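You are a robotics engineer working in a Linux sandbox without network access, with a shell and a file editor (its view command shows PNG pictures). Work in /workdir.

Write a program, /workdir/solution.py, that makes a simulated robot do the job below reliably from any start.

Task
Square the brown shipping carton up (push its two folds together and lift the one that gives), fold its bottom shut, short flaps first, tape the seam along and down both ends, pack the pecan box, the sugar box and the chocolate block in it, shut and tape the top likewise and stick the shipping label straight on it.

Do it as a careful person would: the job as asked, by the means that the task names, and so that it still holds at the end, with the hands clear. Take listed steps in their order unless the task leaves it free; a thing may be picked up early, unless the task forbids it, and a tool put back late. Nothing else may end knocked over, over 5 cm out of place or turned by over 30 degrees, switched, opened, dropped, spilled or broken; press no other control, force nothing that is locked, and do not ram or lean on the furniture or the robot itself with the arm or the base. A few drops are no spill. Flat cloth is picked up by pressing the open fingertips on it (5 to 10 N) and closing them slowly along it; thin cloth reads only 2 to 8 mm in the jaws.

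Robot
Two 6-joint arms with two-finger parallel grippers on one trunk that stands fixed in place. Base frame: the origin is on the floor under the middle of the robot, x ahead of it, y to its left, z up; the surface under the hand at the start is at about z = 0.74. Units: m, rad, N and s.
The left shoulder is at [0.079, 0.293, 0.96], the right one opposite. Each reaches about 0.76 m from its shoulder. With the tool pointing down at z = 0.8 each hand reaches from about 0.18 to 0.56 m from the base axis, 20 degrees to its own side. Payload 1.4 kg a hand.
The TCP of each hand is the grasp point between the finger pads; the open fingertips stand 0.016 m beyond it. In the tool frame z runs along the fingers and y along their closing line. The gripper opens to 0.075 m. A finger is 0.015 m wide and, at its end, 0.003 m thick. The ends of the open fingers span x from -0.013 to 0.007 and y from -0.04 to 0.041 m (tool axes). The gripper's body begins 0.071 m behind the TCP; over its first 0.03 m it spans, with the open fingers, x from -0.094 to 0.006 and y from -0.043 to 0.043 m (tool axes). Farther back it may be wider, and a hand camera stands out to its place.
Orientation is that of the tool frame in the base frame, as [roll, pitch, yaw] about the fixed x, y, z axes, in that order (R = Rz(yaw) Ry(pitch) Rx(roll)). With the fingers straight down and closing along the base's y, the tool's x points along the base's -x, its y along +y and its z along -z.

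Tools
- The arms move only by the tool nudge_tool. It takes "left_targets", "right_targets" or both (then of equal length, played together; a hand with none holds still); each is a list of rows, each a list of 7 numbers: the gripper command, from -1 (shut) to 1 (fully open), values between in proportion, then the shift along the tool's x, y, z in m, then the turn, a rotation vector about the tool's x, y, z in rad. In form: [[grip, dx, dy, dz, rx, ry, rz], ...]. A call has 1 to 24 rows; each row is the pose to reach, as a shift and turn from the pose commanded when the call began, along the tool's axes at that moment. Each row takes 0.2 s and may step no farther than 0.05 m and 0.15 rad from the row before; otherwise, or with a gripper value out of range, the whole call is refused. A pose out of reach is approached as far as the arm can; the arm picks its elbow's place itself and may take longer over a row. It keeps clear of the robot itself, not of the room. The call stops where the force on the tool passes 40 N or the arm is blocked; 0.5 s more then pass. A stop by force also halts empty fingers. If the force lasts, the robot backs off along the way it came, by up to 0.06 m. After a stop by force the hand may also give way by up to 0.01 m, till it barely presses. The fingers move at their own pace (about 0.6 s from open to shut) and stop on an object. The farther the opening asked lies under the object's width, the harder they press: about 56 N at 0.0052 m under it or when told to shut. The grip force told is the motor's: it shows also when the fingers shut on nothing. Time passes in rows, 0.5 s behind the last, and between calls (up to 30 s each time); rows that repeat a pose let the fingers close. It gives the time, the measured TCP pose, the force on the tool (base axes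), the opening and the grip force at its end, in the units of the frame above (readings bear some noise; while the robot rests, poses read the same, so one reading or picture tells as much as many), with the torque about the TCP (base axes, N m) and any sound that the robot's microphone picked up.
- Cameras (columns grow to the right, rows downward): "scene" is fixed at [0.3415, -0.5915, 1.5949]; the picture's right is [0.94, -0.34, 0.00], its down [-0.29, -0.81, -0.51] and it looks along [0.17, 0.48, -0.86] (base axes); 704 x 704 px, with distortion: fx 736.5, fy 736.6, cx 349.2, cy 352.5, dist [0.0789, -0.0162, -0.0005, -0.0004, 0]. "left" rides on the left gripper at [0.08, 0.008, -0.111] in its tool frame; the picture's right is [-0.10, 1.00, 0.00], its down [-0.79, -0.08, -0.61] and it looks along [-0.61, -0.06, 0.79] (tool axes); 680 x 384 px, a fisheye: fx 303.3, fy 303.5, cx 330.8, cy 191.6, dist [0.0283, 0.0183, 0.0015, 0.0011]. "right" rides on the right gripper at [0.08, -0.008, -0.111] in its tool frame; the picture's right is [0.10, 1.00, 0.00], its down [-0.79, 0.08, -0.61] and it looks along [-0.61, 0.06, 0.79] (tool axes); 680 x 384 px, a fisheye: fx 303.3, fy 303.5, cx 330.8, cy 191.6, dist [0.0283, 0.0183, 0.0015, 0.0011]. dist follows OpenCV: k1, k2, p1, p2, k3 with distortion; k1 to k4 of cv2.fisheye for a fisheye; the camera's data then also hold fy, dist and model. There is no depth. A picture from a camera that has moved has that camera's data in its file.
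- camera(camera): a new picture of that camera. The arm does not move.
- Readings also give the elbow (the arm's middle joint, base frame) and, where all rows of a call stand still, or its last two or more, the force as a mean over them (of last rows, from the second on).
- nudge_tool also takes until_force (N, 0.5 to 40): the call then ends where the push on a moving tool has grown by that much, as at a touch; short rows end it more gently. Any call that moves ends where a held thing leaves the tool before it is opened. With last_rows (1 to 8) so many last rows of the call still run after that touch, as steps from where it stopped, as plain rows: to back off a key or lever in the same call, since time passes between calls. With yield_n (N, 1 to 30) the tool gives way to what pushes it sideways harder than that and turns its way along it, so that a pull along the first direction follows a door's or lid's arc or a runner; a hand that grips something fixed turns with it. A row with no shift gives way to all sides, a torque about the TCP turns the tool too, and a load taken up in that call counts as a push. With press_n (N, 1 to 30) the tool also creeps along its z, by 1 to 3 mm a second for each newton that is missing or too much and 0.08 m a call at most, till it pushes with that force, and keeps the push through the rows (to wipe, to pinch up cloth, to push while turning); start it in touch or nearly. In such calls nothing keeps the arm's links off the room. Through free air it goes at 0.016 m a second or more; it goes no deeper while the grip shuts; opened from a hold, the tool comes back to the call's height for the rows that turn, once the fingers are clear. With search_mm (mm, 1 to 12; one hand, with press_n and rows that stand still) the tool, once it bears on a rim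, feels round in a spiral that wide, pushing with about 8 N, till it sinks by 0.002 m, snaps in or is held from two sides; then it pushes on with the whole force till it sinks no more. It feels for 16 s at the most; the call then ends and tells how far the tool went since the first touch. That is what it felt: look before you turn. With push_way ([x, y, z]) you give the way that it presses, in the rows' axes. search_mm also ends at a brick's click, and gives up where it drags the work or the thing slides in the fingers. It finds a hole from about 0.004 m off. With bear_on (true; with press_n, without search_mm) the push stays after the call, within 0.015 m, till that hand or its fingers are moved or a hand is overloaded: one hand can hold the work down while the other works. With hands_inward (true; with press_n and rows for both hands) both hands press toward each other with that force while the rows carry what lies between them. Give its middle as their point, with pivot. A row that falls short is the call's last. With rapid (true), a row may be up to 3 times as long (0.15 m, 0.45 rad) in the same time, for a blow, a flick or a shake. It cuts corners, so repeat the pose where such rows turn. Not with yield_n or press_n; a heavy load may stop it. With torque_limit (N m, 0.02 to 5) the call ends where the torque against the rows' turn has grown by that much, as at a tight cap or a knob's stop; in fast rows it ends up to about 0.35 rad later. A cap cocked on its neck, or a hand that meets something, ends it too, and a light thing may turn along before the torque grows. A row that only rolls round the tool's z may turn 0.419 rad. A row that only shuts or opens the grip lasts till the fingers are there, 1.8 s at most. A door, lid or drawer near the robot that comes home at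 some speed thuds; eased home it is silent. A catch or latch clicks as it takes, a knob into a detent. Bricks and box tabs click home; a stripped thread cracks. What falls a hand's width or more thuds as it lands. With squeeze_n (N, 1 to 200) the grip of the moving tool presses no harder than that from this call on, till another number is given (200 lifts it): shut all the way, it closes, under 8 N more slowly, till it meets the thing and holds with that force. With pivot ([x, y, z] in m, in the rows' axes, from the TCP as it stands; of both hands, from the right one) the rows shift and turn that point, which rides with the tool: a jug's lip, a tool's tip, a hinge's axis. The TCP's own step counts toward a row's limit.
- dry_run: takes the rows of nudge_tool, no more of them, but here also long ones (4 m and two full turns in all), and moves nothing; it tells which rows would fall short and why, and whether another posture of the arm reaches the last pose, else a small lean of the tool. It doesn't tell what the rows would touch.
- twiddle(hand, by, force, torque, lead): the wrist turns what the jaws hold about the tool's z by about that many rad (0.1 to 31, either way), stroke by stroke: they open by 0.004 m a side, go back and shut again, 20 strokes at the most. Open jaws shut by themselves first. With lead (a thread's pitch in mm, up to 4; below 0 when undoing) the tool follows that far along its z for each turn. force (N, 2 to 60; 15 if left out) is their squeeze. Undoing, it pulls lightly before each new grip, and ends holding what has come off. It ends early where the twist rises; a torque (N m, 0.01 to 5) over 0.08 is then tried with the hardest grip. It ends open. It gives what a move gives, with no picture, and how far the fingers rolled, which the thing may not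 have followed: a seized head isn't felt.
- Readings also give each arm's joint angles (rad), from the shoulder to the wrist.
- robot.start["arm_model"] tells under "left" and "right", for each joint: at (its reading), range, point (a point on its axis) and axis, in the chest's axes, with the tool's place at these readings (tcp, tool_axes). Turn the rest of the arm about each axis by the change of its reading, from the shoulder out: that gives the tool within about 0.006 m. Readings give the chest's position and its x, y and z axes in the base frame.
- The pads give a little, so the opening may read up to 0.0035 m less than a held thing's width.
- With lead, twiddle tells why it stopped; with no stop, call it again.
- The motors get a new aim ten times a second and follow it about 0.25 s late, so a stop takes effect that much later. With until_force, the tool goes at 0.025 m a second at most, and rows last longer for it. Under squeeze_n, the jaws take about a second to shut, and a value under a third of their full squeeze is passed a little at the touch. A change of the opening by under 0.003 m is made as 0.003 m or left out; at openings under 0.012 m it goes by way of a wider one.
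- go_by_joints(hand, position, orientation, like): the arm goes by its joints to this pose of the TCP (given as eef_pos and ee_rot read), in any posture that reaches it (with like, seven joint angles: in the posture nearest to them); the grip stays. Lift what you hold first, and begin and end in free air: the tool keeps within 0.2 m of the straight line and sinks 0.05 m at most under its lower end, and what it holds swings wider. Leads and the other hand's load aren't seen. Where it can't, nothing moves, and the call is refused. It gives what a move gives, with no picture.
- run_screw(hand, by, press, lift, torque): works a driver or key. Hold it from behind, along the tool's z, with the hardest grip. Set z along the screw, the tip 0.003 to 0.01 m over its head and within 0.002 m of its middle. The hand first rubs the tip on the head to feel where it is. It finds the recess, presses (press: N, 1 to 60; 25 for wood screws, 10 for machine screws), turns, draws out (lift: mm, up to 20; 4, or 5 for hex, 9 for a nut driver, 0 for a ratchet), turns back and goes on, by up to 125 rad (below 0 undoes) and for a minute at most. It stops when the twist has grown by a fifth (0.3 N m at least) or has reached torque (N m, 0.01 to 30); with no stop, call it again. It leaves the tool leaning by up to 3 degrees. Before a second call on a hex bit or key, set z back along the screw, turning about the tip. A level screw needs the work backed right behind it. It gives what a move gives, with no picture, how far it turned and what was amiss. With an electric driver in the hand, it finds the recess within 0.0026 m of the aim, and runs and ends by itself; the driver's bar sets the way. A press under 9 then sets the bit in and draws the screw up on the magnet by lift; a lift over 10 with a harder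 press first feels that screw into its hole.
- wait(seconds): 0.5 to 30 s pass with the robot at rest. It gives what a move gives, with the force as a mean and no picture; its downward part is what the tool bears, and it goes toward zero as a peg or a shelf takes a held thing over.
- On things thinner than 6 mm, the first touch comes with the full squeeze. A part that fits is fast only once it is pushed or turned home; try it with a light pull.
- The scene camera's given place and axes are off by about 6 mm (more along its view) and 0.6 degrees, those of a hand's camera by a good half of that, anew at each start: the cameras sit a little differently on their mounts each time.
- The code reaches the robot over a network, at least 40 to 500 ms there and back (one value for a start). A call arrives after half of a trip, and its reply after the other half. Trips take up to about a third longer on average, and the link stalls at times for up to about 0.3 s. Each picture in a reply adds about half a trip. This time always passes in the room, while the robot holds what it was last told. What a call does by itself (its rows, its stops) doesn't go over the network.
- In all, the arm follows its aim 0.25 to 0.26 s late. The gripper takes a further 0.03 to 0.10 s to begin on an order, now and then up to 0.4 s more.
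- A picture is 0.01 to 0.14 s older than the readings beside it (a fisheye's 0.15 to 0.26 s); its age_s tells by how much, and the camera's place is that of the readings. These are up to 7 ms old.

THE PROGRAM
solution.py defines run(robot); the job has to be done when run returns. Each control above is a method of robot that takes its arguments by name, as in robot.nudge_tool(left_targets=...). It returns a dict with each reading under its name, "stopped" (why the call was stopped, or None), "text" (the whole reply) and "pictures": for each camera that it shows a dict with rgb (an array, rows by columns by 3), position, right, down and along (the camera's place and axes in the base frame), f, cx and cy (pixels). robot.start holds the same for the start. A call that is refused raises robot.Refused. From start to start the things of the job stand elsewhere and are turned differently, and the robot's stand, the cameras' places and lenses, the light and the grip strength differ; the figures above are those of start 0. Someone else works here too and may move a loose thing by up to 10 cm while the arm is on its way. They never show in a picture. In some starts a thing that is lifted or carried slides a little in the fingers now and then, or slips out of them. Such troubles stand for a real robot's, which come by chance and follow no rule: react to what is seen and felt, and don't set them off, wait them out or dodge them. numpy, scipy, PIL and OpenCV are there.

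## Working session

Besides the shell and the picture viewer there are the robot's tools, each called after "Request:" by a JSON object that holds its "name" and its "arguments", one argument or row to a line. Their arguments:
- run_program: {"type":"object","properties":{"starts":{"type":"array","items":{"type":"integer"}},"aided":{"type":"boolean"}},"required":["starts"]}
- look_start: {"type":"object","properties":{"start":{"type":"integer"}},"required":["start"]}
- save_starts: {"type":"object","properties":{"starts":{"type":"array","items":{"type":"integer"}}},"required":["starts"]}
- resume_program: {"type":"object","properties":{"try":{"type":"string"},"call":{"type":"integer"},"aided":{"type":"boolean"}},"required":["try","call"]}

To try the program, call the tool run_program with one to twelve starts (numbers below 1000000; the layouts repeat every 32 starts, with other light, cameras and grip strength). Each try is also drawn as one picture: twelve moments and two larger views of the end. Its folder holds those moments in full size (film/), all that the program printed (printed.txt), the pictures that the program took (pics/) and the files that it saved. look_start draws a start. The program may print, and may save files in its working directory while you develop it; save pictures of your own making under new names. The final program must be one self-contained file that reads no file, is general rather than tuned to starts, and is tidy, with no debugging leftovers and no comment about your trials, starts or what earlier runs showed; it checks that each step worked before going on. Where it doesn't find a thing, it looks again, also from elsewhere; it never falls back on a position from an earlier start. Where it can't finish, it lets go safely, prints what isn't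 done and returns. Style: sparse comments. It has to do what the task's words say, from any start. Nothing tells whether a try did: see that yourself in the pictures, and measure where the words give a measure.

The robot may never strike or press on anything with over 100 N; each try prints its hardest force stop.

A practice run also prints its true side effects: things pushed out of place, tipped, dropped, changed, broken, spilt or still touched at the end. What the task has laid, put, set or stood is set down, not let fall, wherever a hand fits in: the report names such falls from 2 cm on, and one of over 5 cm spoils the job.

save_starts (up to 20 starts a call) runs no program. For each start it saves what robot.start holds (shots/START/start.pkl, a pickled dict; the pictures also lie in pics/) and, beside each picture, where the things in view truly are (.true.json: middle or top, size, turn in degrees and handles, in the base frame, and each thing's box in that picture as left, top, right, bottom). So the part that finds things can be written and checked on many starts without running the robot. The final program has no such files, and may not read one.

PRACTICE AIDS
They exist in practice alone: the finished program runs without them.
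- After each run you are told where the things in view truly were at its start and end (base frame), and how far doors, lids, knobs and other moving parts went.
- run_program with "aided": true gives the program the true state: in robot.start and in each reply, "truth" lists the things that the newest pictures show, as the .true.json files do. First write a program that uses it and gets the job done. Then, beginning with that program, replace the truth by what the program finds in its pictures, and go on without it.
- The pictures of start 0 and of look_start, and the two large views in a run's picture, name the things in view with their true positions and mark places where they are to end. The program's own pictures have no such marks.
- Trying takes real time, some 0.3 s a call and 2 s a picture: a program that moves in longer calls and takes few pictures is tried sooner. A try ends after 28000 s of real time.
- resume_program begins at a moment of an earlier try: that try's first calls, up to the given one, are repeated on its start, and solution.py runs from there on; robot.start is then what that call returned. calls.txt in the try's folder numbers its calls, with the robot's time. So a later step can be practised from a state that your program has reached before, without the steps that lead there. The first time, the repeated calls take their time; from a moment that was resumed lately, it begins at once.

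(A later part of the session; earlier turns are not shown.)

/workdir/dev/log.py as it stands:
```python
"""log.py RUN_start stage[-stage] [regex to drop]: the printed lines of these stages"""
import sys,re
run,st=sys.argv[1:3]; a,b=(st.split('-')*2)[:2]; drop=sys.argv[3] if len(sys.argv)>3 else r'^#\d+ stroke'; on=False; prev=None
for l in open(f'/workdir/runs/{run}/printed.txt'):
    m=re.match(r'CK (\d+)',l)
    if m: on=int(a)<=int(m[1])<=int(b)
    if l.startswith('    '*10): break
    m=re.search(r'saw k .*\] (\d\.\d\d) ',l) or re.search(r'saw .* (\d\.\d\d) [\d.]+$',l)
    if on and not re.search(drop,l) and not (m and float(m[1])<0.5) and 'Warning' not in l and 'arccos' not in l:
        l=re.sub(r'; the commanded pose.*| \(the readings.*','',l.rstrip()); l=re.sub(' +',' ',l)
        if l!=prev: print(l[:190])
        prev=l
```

```bash
cd /workdir; cat src/g_tape.py
```

```text
# ---------------------------------------------------------------- taping

END, RIM = LENGTH / 2 + CARD + 0.012, 0.0135
POISED, WALL, TOP, ACROSS = (-END - 0.025, 0.02, 85), (1, 0, 1), (1, 1, 0), (1, 0, 0)
TURNING_SPOT = vec(0.47, -0.3, GUN_HEIGHT + 0.03)
GUN_FACE = {'red': disc(ROLL + 0.0245 * Z, 0.037, 0.002, 12), 'warm': disc(ROLL, 0.054, 0.048, 12)}


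def gun_grip(flipped, lean, along):
    """The tool's pose on the handle, in the gun's frame."""
    return vec(along, -0.017, 0.001), frame(vec(sin(lean), 0, -cos(lean)), X if flipped else -X)


TURNING_GRIP, TAPING_GRIP = gun_grip(False, 20, -0.072), gun_grip(True, 10, -0.056)
GRIPS = TURNING_GRIP, TAPING_GRIP, gun_grip(True, -10, -0.06), gun_grip(True, -26, -0.068)


def holding(grip, g, G, force=np.zeros(3), weight=GUN_WEIGHT):
    """The command that holds the gun at (g, G) while its roller pushes with this force."""
    return loaded('right', g + G @ grip[0], G @ grip[1], (g + G @ ROLLER, force), (g + G @ GUN_MIDDLE, weight * Z))


def over_table(grip, place, up=0.0, weight=0.0):
    return holding(grip, vec(*place[:2], GUN_HEIGHT + up), Rz(place[2]), weight=weight)


def about_roll(a, b, t):
    """A place of the gun between two others, on a way that keeps its roll on a line."""
    ra, rb, yaw = vec(*a[:2], 0) + Rz(a[2]) @ ROLL, vec(*b[:2], 0) + Rz(b[2]) @ ROLL, a[2] + wrap(b[2] - a[2]) * t
    return ra + (rb - ra) * t - Rz(yaw) @ ROLL + yaw * Z


def steady(k, force, off=0.0):
    """The left fingers on their flap, beside the tape's way."""
    return shove(k, 'left', 90, force, off=off, r=0.025, u=0.02, tilt=40)


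def gun_axes(k, tilt):
    return frame(-k.v, -k.u * cos(tilt) - Z * sin(tilt))


def carried(grip, B):
    return np.column_stack([(B[:, :3] - grip[0]) @ grip[1], B[:, 3]])


GUN_BALLS = np.vstack([balls([-0.145, -0.017, 0], [-0.03, -0.017, 0], 7, 0.02), balls([0.08, -0.02, 0], ROLLER, 3, 0.028),
                       [[*(ROLL + Rz(a) @ X * 0.03), 0.029] for a in range(0, 360, 45)]])


class Stroke:
    """Steers the gun's roller in the carton's frame, and learns on the way how the arm falls short."""

    def __init__(self, body, k, grip, steepest=85):
        self.body, self.k, self.grip, self.steepest = body, k, grip, steepest
        self.shift, self.spin, self.twist = np.zeros(3), np.zeros(3), 0

    def axes(self, tilt):
        return Rz(self.twist) @ gun_axes(self.k, min(tilt, self.steepest))

    def pose(self, u, z, tilt, along=0.0, up=0.0):
        G = rotv(self.spin) @ self.axes(tilt)
        return holding(self.grip, self.k.at(*(vec(0, u, z) + self.shift)) - G @ ROLLER, G, along * self.k.u + up * Z)

    def to(self, u, z, tilt, along=0.0, up=0.0, free=(1, 1, 1)):
        """Goes there, pushing along the seam and upward; free tells in which directions nothing bears on the roller."""
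        self.body.go('right', self.pose(u, z, tilt, along, up), step=0.012, turn=0.06)
        p, R = self.body.pose('right')
        G = R @ self.grip[1].T
        at = self.k.R.T @ (p + G @ (ROLLER - self.grip[0]) - self.k.at(0, 0, 0))
        self.shift = np.clip(self.shift + 0.5 * (vec(0, u, z) - at) * free, -0.015, 0.015)
        self.spin = np.clip(self.spin + 0.5 * logr(self.axes(tilt) @ G.T), -0.05, 0.05)
        self.body.log_stroke(self, (u, z, tilt, along, up), at, p - G @ self.grip[0], G)  # DEV
        return at


def between_arms(k):
    """How far the gun and its arm stay from the left arm at the near end."""
    right = ik('right', *Stroke(None, k, TAPING_GRIP).pose(END, -0.048, 40))[0]
    return apart(arm_balls('right', right, np.vstack([hand_balls(0.022), carried(TAPING_GRIP, GUN_BALLS)])),
                 arm_balls('left', ik('left', *steady(k, 20))[0], hand_balls(0)))


class Taper(Folder):
    """Works the tape gun."""

    def gun_rest(self, now):
        """Where the gun can be laid down and taken up in the taping grip."""
        P, work = lattice(KINDS['tape gun'].solid, 0.02), [box([0.44, -0.01, TABLE], [0.32, 0.32, 0.2])]
        roll = vec(*self.home[:2], 0) + Rz(self.home[2]) @ ROLL

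        def cost(place):
            intrusion = min(0, distance(work, P @ Rz(place[2]).T + vec(*place[:2], 0)).min())
            return 0.03 * norm((place + Rz(place[2]) @ ROLL - roll)[:2]) + 0.0001 * abs(place[2] - 75) - 0.1 * intrusion

        def worth(place):
            yield from (self.gap(P, about_roll(now, place, t), 'tape gun') + 0.012 for t in (1, 0.75, 0.5, 0.25))
            yield from (self.can_grip(grip, place) for grip in (TAPING_GRIP, TURNING_GRIP))

        return choose([p - Rz(p[2]) @ ROLL for p in near(roll, 0.12, 0.03, (60, 75, 90))], cost, worth, 0.022)

    def close_in(self, h, name, grasp, opening, width, squeeze_n):
        """Looks once more from just over a thing, and grips it at grasp(place); False if it was not there."""
        self.travel(h, back(grasp(self.places[name]), 0.06), opening)
        if not self.still_there(name, h):
            return False
        pose = grasp(self.places[name])
        self.settle(h, back(pose, 0.05))
        self.go(h, (pose[0] + self.aim(h)[0] - back(pose, 0.05)[0], pose[1]))
        self.jaws(h, 0, squeeze_n=squeeze_n)
        self.peek('gripped %s %.4f' % (name, self.width(h)), h)  # DEV
        if abs(self.width(h) + 0.001 - width) < 0.005:
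            return True
        self.withdraw(h, 0.06, opening)
        return False

    def drag(self, h, name, top, force, turns, room):
        """Slides a thing under a fingertip, in one of the directions, to where room(place) is good."""
        place, P = self.places[name], lattice(KINDS[name].solid, 0.02)

        def worth(shift):
            yield from (self.gap(P, place + t * shift, name) + 0.012 - 0.008 * t for t in (1, 0.6, 0.3))
            yield room(place + shift)

        shift = choose([Rz(place[2] + turn) @ X * far for turn in turns for far in (0.03, 0.05, 0.07, 0.1, 0.14)], lambda shift: 0.02 * norm(shift), worth, 0.012)
        start = vec(*place[:2], TABLE) + Rz(place[2]) @ top

        def way(yaw, pitch, roll):
            R, pull, end = Rz(yaw) @ Ry(-pitch) @ DOWN @ Rz(roll), force * (0.43 * unit(shift) - Z), start + shift
            steps = (start + 0.04 * Z, 0), (start, 0), (start, -force * Z), (start, pull), (end, pull), (end, 0), (end + 0.04 * Z, 0)
            return [touch(h, point, R, load * np.ones(3), PAD) for point, load in steps]

        turned = [(yaw, pitch, 0) for yaw in range(-120, 121, 30) for pitch in (10, 20, 30, 45)]
        stretched = [(heading(start - 0.3 * SIDE[h] * Y), pitch, roll) for pitch in (55, 65, 75) for roll in (-60, 60)]
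        poses = way(*choose(turned + stretched, lambda o: 0.0002 * o[1], lambda o: [self.ease(h, way(*o), (name, 'table'), 0)], 0.025))
        self.say('drag', name, shift, choose.most, self.ease(h, poses, (name, 'table'), 0))  # DEV
        self.travel(h, poses[0], 0)
        if self.still_there(name, h):
            self.go(h, *poses[1:], step=0.01, at_once=True)
            self.note(name, place + shift)

    def grip_gun(self, grip):
        return self.close_in('right', 'tape gun', partial(over_table, grip), 0.056, 0.022, 200)

    def can_grip(self, grip, place):
        pose = over_table(grip, place)
        return self.ease('right', [pose, back(pose, 0.06), over_table(grip, place, 0.06)], ('table', 'tape gun'), 0.05)

    def let_gun_go(self, grip, place):
        self.go('right', over_table(grip, place, 0.004, GUN_WEIGHT), over_table(grip, place, -0.002), step=0.01)
        self.load['right'] = EMPTY
        self.note('tape gun', place)
        self.withdraw('right', 0.07, 0.056)

    def shift_gun(self, goal):
        """Takes the gun toward another place, just clear of the table, or else draws it to where it can be gripped."""
        now, P = self.places['tape gun'], lattice(KINDS['tape gun'].solid, 0.02)

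        def way(grip):
            places = [about_roll(self.places['tape gun'], goal, t) for t in between(0, 1, 9)]
            return places[:1] + list(itertools.takewhile(lambda p: self.can_grip(grip, p) > -0.003, places[1:]))

        def handy(place):
            return max(-0.1 * norm((place + Rz(place[2]) @ ROLL - TURNING_SPOT)[:2]), *(self.can_grip(grip, place) for grip in GRIPS))

        grip = max(GRIPS, key=lambda grip: min(self.can_grip(grip, now), 0.01) + 0.001 * len(way(grip)))
        self.say('shift', now, goal, GRIPS.index(grip) if 0 else [g is grip for g in GRIPS], self.can_grip(grip, now), len(way(grip)))  # DEV
        if self.can_grip(grip, now) < -0.003 or len(way(grip)) < 2:
            self.drag('right', 'tape gun', ROLL + 0.055 * Z, 13, range(0, 360, 30), handy)
        elif self.grip_gun(grip):
            places = way(grip)
            up = 0.008 if min(self.gap(P, p, 'tape gun') for p in places) > -0.003 else 0.055
            self.go('right', *(over_table(grip, p, up, GUN_WEIGHT) for p in places))
            self.let_gun_go(grip, places[-1])

    def gun_way(self, grip, k, end):
        """Poses from the gun's resting place to the carton's far end; it is turned upright low over the table, and well within reach."""
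        first, room, arm = over_table(grip, self.rest, 0.03, GUN_WEIGHT), self.room('right'), (GUN_MIDDLE - grip[0]) @ grip[1]
        (q0, c0), (q1, c1) = ((ik('right', p, R)[0], p + R @ arm) for p, R in (first, end))
        stops, way, low = np.array([c0, TURNING_SPOT, TURNING_SPOT, c1 - 0.13 * k.v, c1]), [first], 0
        for t in between(0.1, 0.9, 9):
            R, c = fk('right', q0 + t * (q1 - q0))[1], vec(*(np.interp(t, (0, 0.25, 0.55, 0.9, 1), x) for x in stops.T))
            for z in max(c[2], low) + between(0, 0.1, 11):
                pose = vec(*c[:2], z) - R @ arm, R
                q, spare = ik('right', *pose)
                if spare > 0.05 and room(q) > 0.02:
                    way, low = way + [pose], min(z, c1[2])
                    break
            else:
                return way
        return way

    def take_gun(self, k, pose):
        """Picks the gun up, brings it to pose(grip) at the carton, and gives the grip in which it is found to sit."""
        for attempt in range(10):
            place, grip = self.find('tape gun', ['right']), TAPING_GRIP
            try:
                if self.can_grip(grip, place) < 0.007 + 0.001 * attempt * (attempt % 2):
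                    self.shift_gun(self.gun_rest(place))
                elif self.grip_gun(grip):
                    self.rest = self.places['tape gun']
                    del self.world['tape gun']
                    self.load['right'] = carried(grip, GUN_BALLS)
                    self.way = self.gun_way(grip, k, pose(grip))
                    self.say('way', len(self.way), *(p for p, _ in self.way[::3]))  # DEV
                    self.go('right', *self.way, step=0.04, turn=0.14)
                    self.travel('right', pose(grip))
                    grip = self.gun_in_hand(grip)
                    if norm(logr(grip[1] @ TAPING_GRIP[1].T)) < rad(12):
                        return grip
                    self.lay_gun(grip)
            except Trouble as trouble:
                print(trouble)
                self.failed('gun', trouble)  # DEV
                self.lay_gun(grip)
        raise Trouble('the tape gun cannot be picked up')

    def gun_in_hand(self, grip):
        p, R = self.pose('right')

        def slid(v):
            return grip[0] + v[:3], Ry(v[3]) @ grip[1]

        def shape(v):
            G = R @ slid(v)[1].T
            return {colour: placed(boxes, p - G @ slid(v)[0], G) for colour, boxes in GUN_FACE.items()}

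        values, share, _ = fit([self.shoot('right')], shape, np.zeros(4), vec(0.008, 0.002, 0.003, 4), reach=(60, 40, 20, 10, 5, 3), step=0.004)
        self.say('in hand', values, share, _)  # DEV
        return slid(values) if share > 0.5 else grip

    def sight_roller(self, k, grip):
        """The carton as it stands to the roller, by the camera of the hand that holds the flaps."""
        (p, R), view = self.pose('right'), self.shoot('left')
        roller = p + R @ grip[1].T @ (ROLLER - grip[0])

        def moved(v):
            return k._replace(c=k.c + v[:3], R=k.R @ rotv(v[3:]))

        values, share, _ = fit([view], lambda v: {'warm': moved(v).plates()}, np.zeros(6), np.repeat([0.008, 0.03], 3), reach=(30, 20, 12, 6, 3), step=0.008)
        aside, found, _ = fit([view], lambda v: {'orange': [box(roller + v[0] * k.v, [0.048, 0.024, 0.024], k.R)]}, [0], [0.015], reach=(30, 15, 6, 3), step=0.005)
        off = moved(values).R.T @ (roller + aside[0] * k.v - moved(values).c) - k.R.T @ (roller - k.c)
        self.say('sighted', off, aside, share, found)  # DEV
        return k._replace(c=k.c - k.R @ np.clip(off * (0.8, 0, 0.6), -0.02, 0.02)) if share > 0.55 and found > 0.35 else k

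    def lay_gun(self, grip):
        """Lays the gun back, if the hand still has it."""
        with suppress(Slipped):
            if len(self.load['right']):
                way = self.way[:6]
                self.travel('right', way.pop())
                self.go('right', *way[:0:-1], over_table(grip, self.rest, 0.03, GUN_WEIGHT), step=0.04, turn=0.14)
                return self.let_gun_go(grip, self.rest)
        self.withdraw('right', 0.04, 0.06)

    def start_strip(self, stroke):
        """Presses the tape onto the far end and rolls it up to the edge; it rips off the roll once it has taken."""
        for force in (6, 9, 12):
            for off in (0.02, 0.015):
                stroke.to(-END - off, -0.046, 85)
            self.heard = ''
            for z, along, up in ((-0.046, 2, 0.3), (-0.046, force, 0.3), (-0.03, force, 0.7)):
                stroke.to(-END, z, 85, along, up, WALL)
                if along > 2 and up < 0.5: self.peek_gun(stroke.k)  # DEV
            if 'rip' in self.heard:
                for z, along in ((-0.012, force), (-0.005, 1)):
                    stroke.to(-END, z, 85, along, 0.7, WALL)
                return force
            stroke.to(-END - 0.02, -0.03, 85)
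        stroke.to(*POISED)
        raise Trouble('the tape does not take')

    def run_strip(self, stroke, force):
        """Rolls the tape along the seam, while the left hand makes way and holds its flap."""
        k = stroke.k
        stroke.to(-END, RIM + 0.009, 85, 0.3, 0.7, ACROSS)
        if stroke.to(-0.103, RIM + 0.006, 85, 0.7, 0.5)[1] < -0.11:
            stroke.to(-0.1, RIM + 0.012, 85, 0.7, 0.5)
        for u, down in ((-0.103, 2), (-0.103, force), (-0.09, force)):
            stroke.to(u, RIM, 85, 0.6, -down, TOP)
        self.go('left', span(k, 0, 0.04, 0, 0.015))
        self.go('left', span(k, 0.05, 0.06, 0, 0.03), opening=0)
        self.go('left', steady(k, 0, 0.02), steady(k, 15))
        felt = [stroke.to(u, RIM, np.interp(u, [-0.095, 0.1], [80, 42]), 0.7, -force, TOP)[2] for u in between(-0.07, 0.1, 6)]
        self.peek_gun(k)  # DEV
        stroke.to(0.11, RIM, 40, 0.7, -1, TOP)
        stroke.k = k._replace(c=k.c + np.clip(felt[-1] - RIM, -0.012, 0.008) * Z)
        stroke.to(END + 0.01, RIM, 40, 0.7, -0.3, ACROSS)
        self.go('left', steady(k, 20))

    def end_strip(self, stroke):
        """Rolls the tape down the near end. It takes only where the roller lies flat on the wall, which turns a little under the push."""
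        stroke.to(END + 0.008, -0.011, 40, 0.5, -0.7)
        for stroke.twist, force in ((3, 5), (8, 6.5), (-2, 6.5)):
            for z, along in ((-0.011, 2), (-0.012, force)):
                stroke.to(END, z, 40, -along, -0.6, WALL)
            for z in (-0.03, -0.048):
                self.heard = ''
                stroke.to(END, z, 40, -force, -0.6, WALL)
                self.peek_gun(stroke.k)  # DEV
            if self.heard:
                return

    def cut_strip(self, stroke):
        self.heard = ''
        for tilt in range(45, 76, 5):
            stroke.to(END - 0.004, -0.048, tilt, -4, -0.5, WALL)
            if 'snap' in self.heard:
                break
        for u, z in ((END + 0.02, -0.048), (END + 0.04, -0.04), (END + 0.04, 0.05)):
            stroke.to(u, z, tilt)

    def tape(self):
        """Runs a strip up the far end, along the seam and down the near end, and cuts it."""
        k = self.carton
        steepest = next((tilt for tilt in (85, 81, 77) if margin('right', [Stroke(self, k, TAPING_GRIP, tilt).pose(*POISED)]) > 0.06), 73)
        grip = self.take_gun(k, lambda grip: Stroke(self, k, grip, steepest).pose(*POISED))
        try:
            self.approach(('left', span(k, 0, 0.03, 0, 0.065), 0.075))
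            self.go('left', span(k, 0, 0.03, 0, 0.03), span(k, 0, 0.03, 15), step=0.008)
            self.peek('spanned')  # DEV
            stroke = Stroke(self, k, grip, steepest)
            stroke.to(*POISED)
            stroke.k = self.sight_roller(k._replace(upper=SHUT), grip)
            self.run_strip(stroke, self.start_strip(stroke))
            self.end_strip(stroke)
            self.cut_strip(stroke)
            self.expect(k._replace(upper=SHUT))
        finally:
            self.lay_gun(grip)
        self.go('left', steady(k, 0, 0.05))

    def taped(self):
        """Whether the last pictures show tape all along the seam and down the near end."""
        k, seen = self.carton, []
        spots = [(u, CARD / 2) for u in between(-0.1, 0.1, 9)] + [(LENGTH / 2 + CARD, z) for z in (-0.012, -0.025)]
        P = np.array([k.at(v, u, z) for v in (-0.06, 0.06, -0.005, 0.005) for u, z in spots])
        for view in self.views:
            uv = view.project(P)
            shown = view.inside(uv) & ~view.hidden(P) & (struck(view.p, P, [box(k.c, [WIDTH, LENGTH, HEIGHT - CARD], k.R)]) > 1)
            card, seam = np.where(shown, view.sample('tint', uv), np.nan).reshape(2, -1)
            if np.isfinite(card).any():
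                seen.append(seam - np.nanmedian(card))
        tint = np.fmax.reduce(seen, initial=np.nan)
        self.say('taped', (np.nan_to_num(tint, nan=9.99) * 100).round().astype(int))  # DEV
        return (tint < 0.03).sum() < 2 and (tint > 0.03).sum() > 3

    def seam_spot(self):
        """Where the carton is to stand for taping."""
        def worth(place):
            k = self.carton.put(place)
            stroke = Stroke(self, k, TAPING_GRIP)
            poses = [stroke.pose(*step) for step in (POISED, (-END - 0.02, -0.046, 85), (END, -0.05, 40), (END + 0.04, -0.04, 55))]
            far_side = lattice([box([0, -0.2, k.at(0, 0, 0.055)[2]], [0.06, 0.12, 0.11])], 0.03)
            yield self.gap(np.vstack([RING, far_side]), place, 'carton')
            yield self.ease('right', poses, ('carton', 'table', 'tape gun'), 0.022) + 0.005
            yield self.ease('left', [astride(k), span(k, 0, 0.03, 15), steady(k, 15)], ('carton', 'table'), ASTRIDE) + 0.005
            yield between_arms(self.carton.put(place - 5 * Z)) - 0.005

        place = choose(near(SEAM_PLACE, 0.06, 0.01, (0, -4, 4, -8, 8, 16)), lambda p: norm((p - SEAM_PLACE) * (1.5, 1, 0.002)) / 8, worth, 0.015)
        self.say('seam spot', place, np.array(list(worth(place))))  # DEV
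        return place

    def seal(self):
        if min(self.carton.upper[2:]) < 40:
            self.swivel(self.seam_spot())
            self.checkpoint('swivelled')  # DEV
            self.fold_long()
        self.checkpoint('held')  # DEV
        k = self.carton._replace(upper=AJAR)
        with self.handling(k._replace(upper=SHUT), k, flaps=(1, 1, 10, 10)):
            self.tape()
        taped = self.taped()
        self.expect(self.carton._replace(upper=SHUT if taped else AJAR))
        if 'tape gun' not in self.world:
            with suppress(Trouble):
                self.bring_gun(self.rest, 0.05, 40)
        if not taped:
            raise Trouble('the tape does not cover the seam')

    def bring_gun(self, goal, off=0.02, turned=12):
        for _ in range(7):
            place = self.find('tape gun', ['right'])
            if norm(place[:2] - goal[:2]) < off and abs(wrap(place[2] - goal[2])) < turned:
                return
            try:
                self.shift_gun(goal)
            except Trouble as trouble:
                print(trouble)
                self.failed('gun', trouble)  # DEV
                self.withdraw('right', 0.06, 0.06)
        raise Trouble('the tape gun is not back in its place')
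```

```bash
cd /workdir; for s in 22 34 39 33; do echo == $s; grep -n -B3 -A6 "SLIP" runs/101_start$s/printed.txt | cut -c1-200 | head -40; done
```

```text
== 22
== 34
255-#578 stroke [ 0.146 -0.048 50.     0.     0.   ] e (0 -4 2) F [-1.   0.6  0.7] 
256-#579 stroke [ 0.166 -0.04  50.     0.     0.   ] e (1 -1 2) F [-0.7  0.5  0.4] 
257-#580 stroke [ 0.166  0.05  50.     0.     0.   ] e (-3 -1 -2) F [-0.2  0.3 -0.1] 
258:SLIP #583 8.1s r(563 -343 957) time: 938.2
259-left_eef_pos: [0.4442, 0.0629, 0.8636]
260-left_ee_rot: [-2.452, 0.257, 2.836]
261-left_contact_force: [0.7, 1.0, 22.8]
262-left_torque: [-0.17, 0.14, -0.04]
263-left_width: 0.0
264-left_gripper_force: 44.1
== 39
211-#495 gripped tape gun 0.0217 c(454 -1 797) y63 th87 bt53 fb90 ft53 lt90 rt90 
212-#495     l(325 201 983) F[0 0 1] f[ 0  0 -1] r(531 -422 761) F[ 1  0 -2] f[ 1 -1  3]
213-#495 way 10 [ 0.534 -0.414  0.819] [ 0.521 -0.368  0.834] [ 0.535 -0.308  0.901] [ 0.562 -0.196  1.123]
214:SLIP #497 7.0s r(560 -223 1069) time: 849.3
215-left_eef_pos: [0.3239, 0.2065, 1.0001]
216-left_ee_rot: [-3.077, 0.531, 2.255]
217-left_contact_force: [-0.4, -0.1, -0.4]
218-left_torque: [-0.02, 0.06, 0.02]
219-left_width: 0.0
220-left_gripper_force: 45.9
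--
353-[8]
354-[9]
355-[10]
356:SLIP #497 7.0s r(560 -223 1069)
357-FAIL gun: stopped in row 12 (right hand): the held thing left the tool; the commanded pose is now the measured one
358-FAIL handling: the tape gun is not to be seen
359-FAIL shut and tape the top: the tape does not cover the seam
360-FAIL handling: the tape gun is not to be seen
361-FAIL shut and tape the top: the tape does not cover the seam
362-FAIL handling: the tape gun is not to be seen
== 33
245-#545 stroke [ 0.146 -0.048 50.     0.     0.   ] e (4 -6 4) F [-1.2  0.9  1. ] 
246-#546 stroke [ 0.166 -0.04  50.     0.     0.   ] e (0 -5 -1) F [-2.3  1.5  2. ] 
247-#547 stroke [ 0.166  0.05  50.     0.     0.   ] e (3 -1 1) F [-2.   1.3  1.6] 
248:SLIP #551 4.8s r(512 -390 825) time: 888.5
249-left_eef_pos: [0.4531, 0.0787, 0.865]
250-left_ee_rot: [-2.466, 0.239, 2.908]
251-left_contact_force: [-1.0, 0.4, 21.2]
252-left_torque: [-0.15, 0.14, 0.01]
253-left_width: 0.0
254-left_gripper_force: 43.9
--
292-[8]
293-[9]
294-[10]
295:SLIP #551 4.8s r(512 -390 825)
296-[11]
297-[12]
298-calls 647 time 1064 real 2661
```

```bash
cd /workdir; python3 dev/log.py 101_start22 4 | cut -c1-170 | tail -60; cat dev/pic.py | head -30; ls runs/101_start22 runs/101_start22/film | head -50
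```

```text
#163 saw k (441 -27 59) sk0 [90 90 3 1] 0.84 3.6 | c(447 -27 876) y60 th87 lb89 rb91
#166 shoved 4 0 r 0.057 slid 0.0 2.0
#167 shoved 19 8 r 0.05 slid -0.002 1.8
#168 shoved 27 14 r 0.053 slid -0.006 3.3
#169 shoved 33 19 r 0.046 slid -0.009 5.1
#170 shoved 38 29 r 0.046 slid -0.008 7.2
#171 shoved 48 44 r 0.044 slid -0.008 8.0
#172 shoved 63 63 r 0.043 slid -0.007 8.1
#173 shoved 82 87 r 0.042 slid -0.008 7.2
#174 shoved 90 89 r 0.04 slid -0.012 5.4
#179 shoved 4 -1 r 0.053 slid 0.0 2.0
#180 shoved 17 4 r 0.053 slid -0.0 2.3
#181 shoved 23 9 r 0.053 slid 0.0 4.1
#182 shoved 28 17 r 0.053 slid -0.001 6.0
#183 shoved 36 33 r 0.053 slid -0.001 7.5
#184 shoved 52 50 r 0.052 slid -0.001 7.3
#185 shoved 69 69 r 0.05 slid -0.001 7.0
#186 shoved 88 86 r 0.05 slid -0.002 6.2
#187 shoved 90 86 r 0.049 slid -0.002 5.8
#195 saw k (447 -20 60) sk0 [90 90 55 55] 0.86 3.4 | c(455 -16 876) y61 th87 bb53 fb53 lb89 rb91
CK 4held call 195 time 347 real 884
#198 saw tape gu (394 -490 168) e(-194 -5 -1) 0.50 2.0
#198 saw tape gu (393 -490 168) e(-195 -5 -1) 0.51 2.0
#198 shift [ 0.393 -0.49 168.3 ] [ 0.357 -0.522 60. ] [False, False, True, False] 0.067 9
#201 saw tape gu (391 -491 169) e(-197 -6 0) 0.61 0.9
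#206 gripped tape gun 0.0219 c(455 -16 876) y61 th87 bb53 fb53 lb89 rb91 pec(478 240 762) y94 t0 sug(359 -376 762) y-119 t0 cho(374 176 753) y-174 t0
#206 l(322 176 1061) F[0 0 1] f[0 0 1] r(456 -486 755) F[ 0 0 -1] f[-2 1 0]
the tape gun is not to be seen
#224 handling:1040 seal:1857 tape:1802 take_gun:1681 find:959
#236 saw k (447 -19 60) sk0 [90 90 90 90] 0.86 2.8 | c(455 -16 876) y61 th87 bb53 fb53 lb89 rb91
#236 saw k (447 -19 60) sk0 [90 90 55 54] 0.91 2.7 | c(455 -16 876) y61 th87 bb53 fb53 lb89 rb91
#236 taped [ 0 0 0 0 0 0 0 0 -1 -4 -3 0 0 0 0 0 0 0 0 0 -3 -3]
shut and tape the bottom: the tape does not cover the seam
#236 work:2175 seal:1864
CK 4held call 243 time 412 real 1065
#252 saw tape gu (351 0 -87) e(36 700 33) 0.92 0.3
#252 shift [ 0.351 0. -87.421] [ 0.477 -0.522 60. ] [False, False, True, False] -0.021 1
#252 drag tape gun [-0.05 -0.002 0. ] -0.029 -0.02
the right hand has no free way to [ 0.36 -0.04 0.85]
#253 take_gun:1684 shift_gun:1654 drag:1622 travel:826
#265 saw tape gu (352 -2 -87) e(37 698 33) 0.90 0.3
#265 shift [ 0.352 -0.002 -86.972] [ 0.477 -0.522 60. ] [False, False, True, False] -0.019 1
#265 drag tape gun [-0.076 0.117 0. ] -0.026 -0.017
the right hand has no free way to [ 0.36 -0.04 0.85]
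#266 take_gun:1684 shift_gun:1654 drag:1622 travel:826
#278 saw tape gu (352 -2 -87) e(37 698 33) 0.86 0.3
#278 shift [ 0.352 -0.002 -87.127] [ 0.477 -0.522 60. ] [False, False, True, False] -0.019 1
#278 drag tape gun [-0.076 0.118 0. ] -0.026 -0.017
the right hand has no free way to [ 0.36 -0.04 0.85]
#279 take_gun:1684 shift_gun:1654 drag:1622 travel:826
#291 saw tape gu (352 -2 -87) e(37 698 33) 0.88 0.3
#291 shift [ 0.352 -0.002 -87.173] [ 0.477 -0.522 60. ] [False, False, True, False] -0.019 1
#291 drag tape gun [-0.076 0.118 0. ] -0.026 -0.017
the right hand has no free way to [ 0.36 -0.04 0.85]
#292 take_gun:1684 shift_gun:1654 drag:1622 travel:826
#304 saw tape gu (352 -2 -87) e(37 698 33) 0.82 0.4
#304 shift [ 0.352 -0.002 -87.103] [ 0.477 -0.522 60. ] [False, False, True, False] -0.019 1
#304 drag tape gun [-0.076 0.118 0. ] -0.026 -0.017
the right hand has no free way to [ 0.36 -0.04 0.85]
#305 take_gun:1684 shift_gun:1654 drag:1622 travel:826
"""pic.py run cols width call[l|r|s][@x0,y0,x1,y1] ... : montage of the pictures at or just before these calls"""
exec(open('/workdir/dev/lib.py').read())
S,_=shots(sys.argv[1]); ims=[]
if len(sys.argv)==2: print(' '.join('%d%s'%(s.n,s.name[0]) for s in S))
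for a in sys.argv[4:]:
    a,*crop=a.split('@'); s=min((s for s in S if s.name[0]==a[-1]),key=lambda s:abs(s.n-int(a[:-1]))); im=np.array(Image.open(s.f).convert('RGB'))
    if crop: x0,y0,x1,y1=map(int,crop[0].split(',')); im=im[y0:y1,x0:x1].copy()
    w=int(sys.argv[3]); im=cv2.resize(im,(w,w*im.shape[0]//im.shape[1]),interpolation=cv2.INTER_CUBIC if w>im.shape[1] else cv2.INTER_AREA)
    cv2.putText(im,'%d%s'%(s.n,s.name[0]),(3,14),0,0.5,(255,255,0)); ims.append(im)
if ims: save(ims,int(sys.argv[2]))
runs/101_start22:
calls.txt
ck_0.pkl
ck_1.pkl
ck_2.pkl
ck_3.pkl
ck_4.pkl
ck_4held.pkl
ck_4swivelled.pkl
film
film.png
pics
printed.txt
shots.pkl
solution.py

runs/101_start22/film:
00_0s.png
01_40s.png
02_89s.png
03_142s.png
04_226s.png
05_289s.png
06_381s.png
07_404s.png
08_437s.png
09_466s.png
10_502s.png
11_516s.png
```

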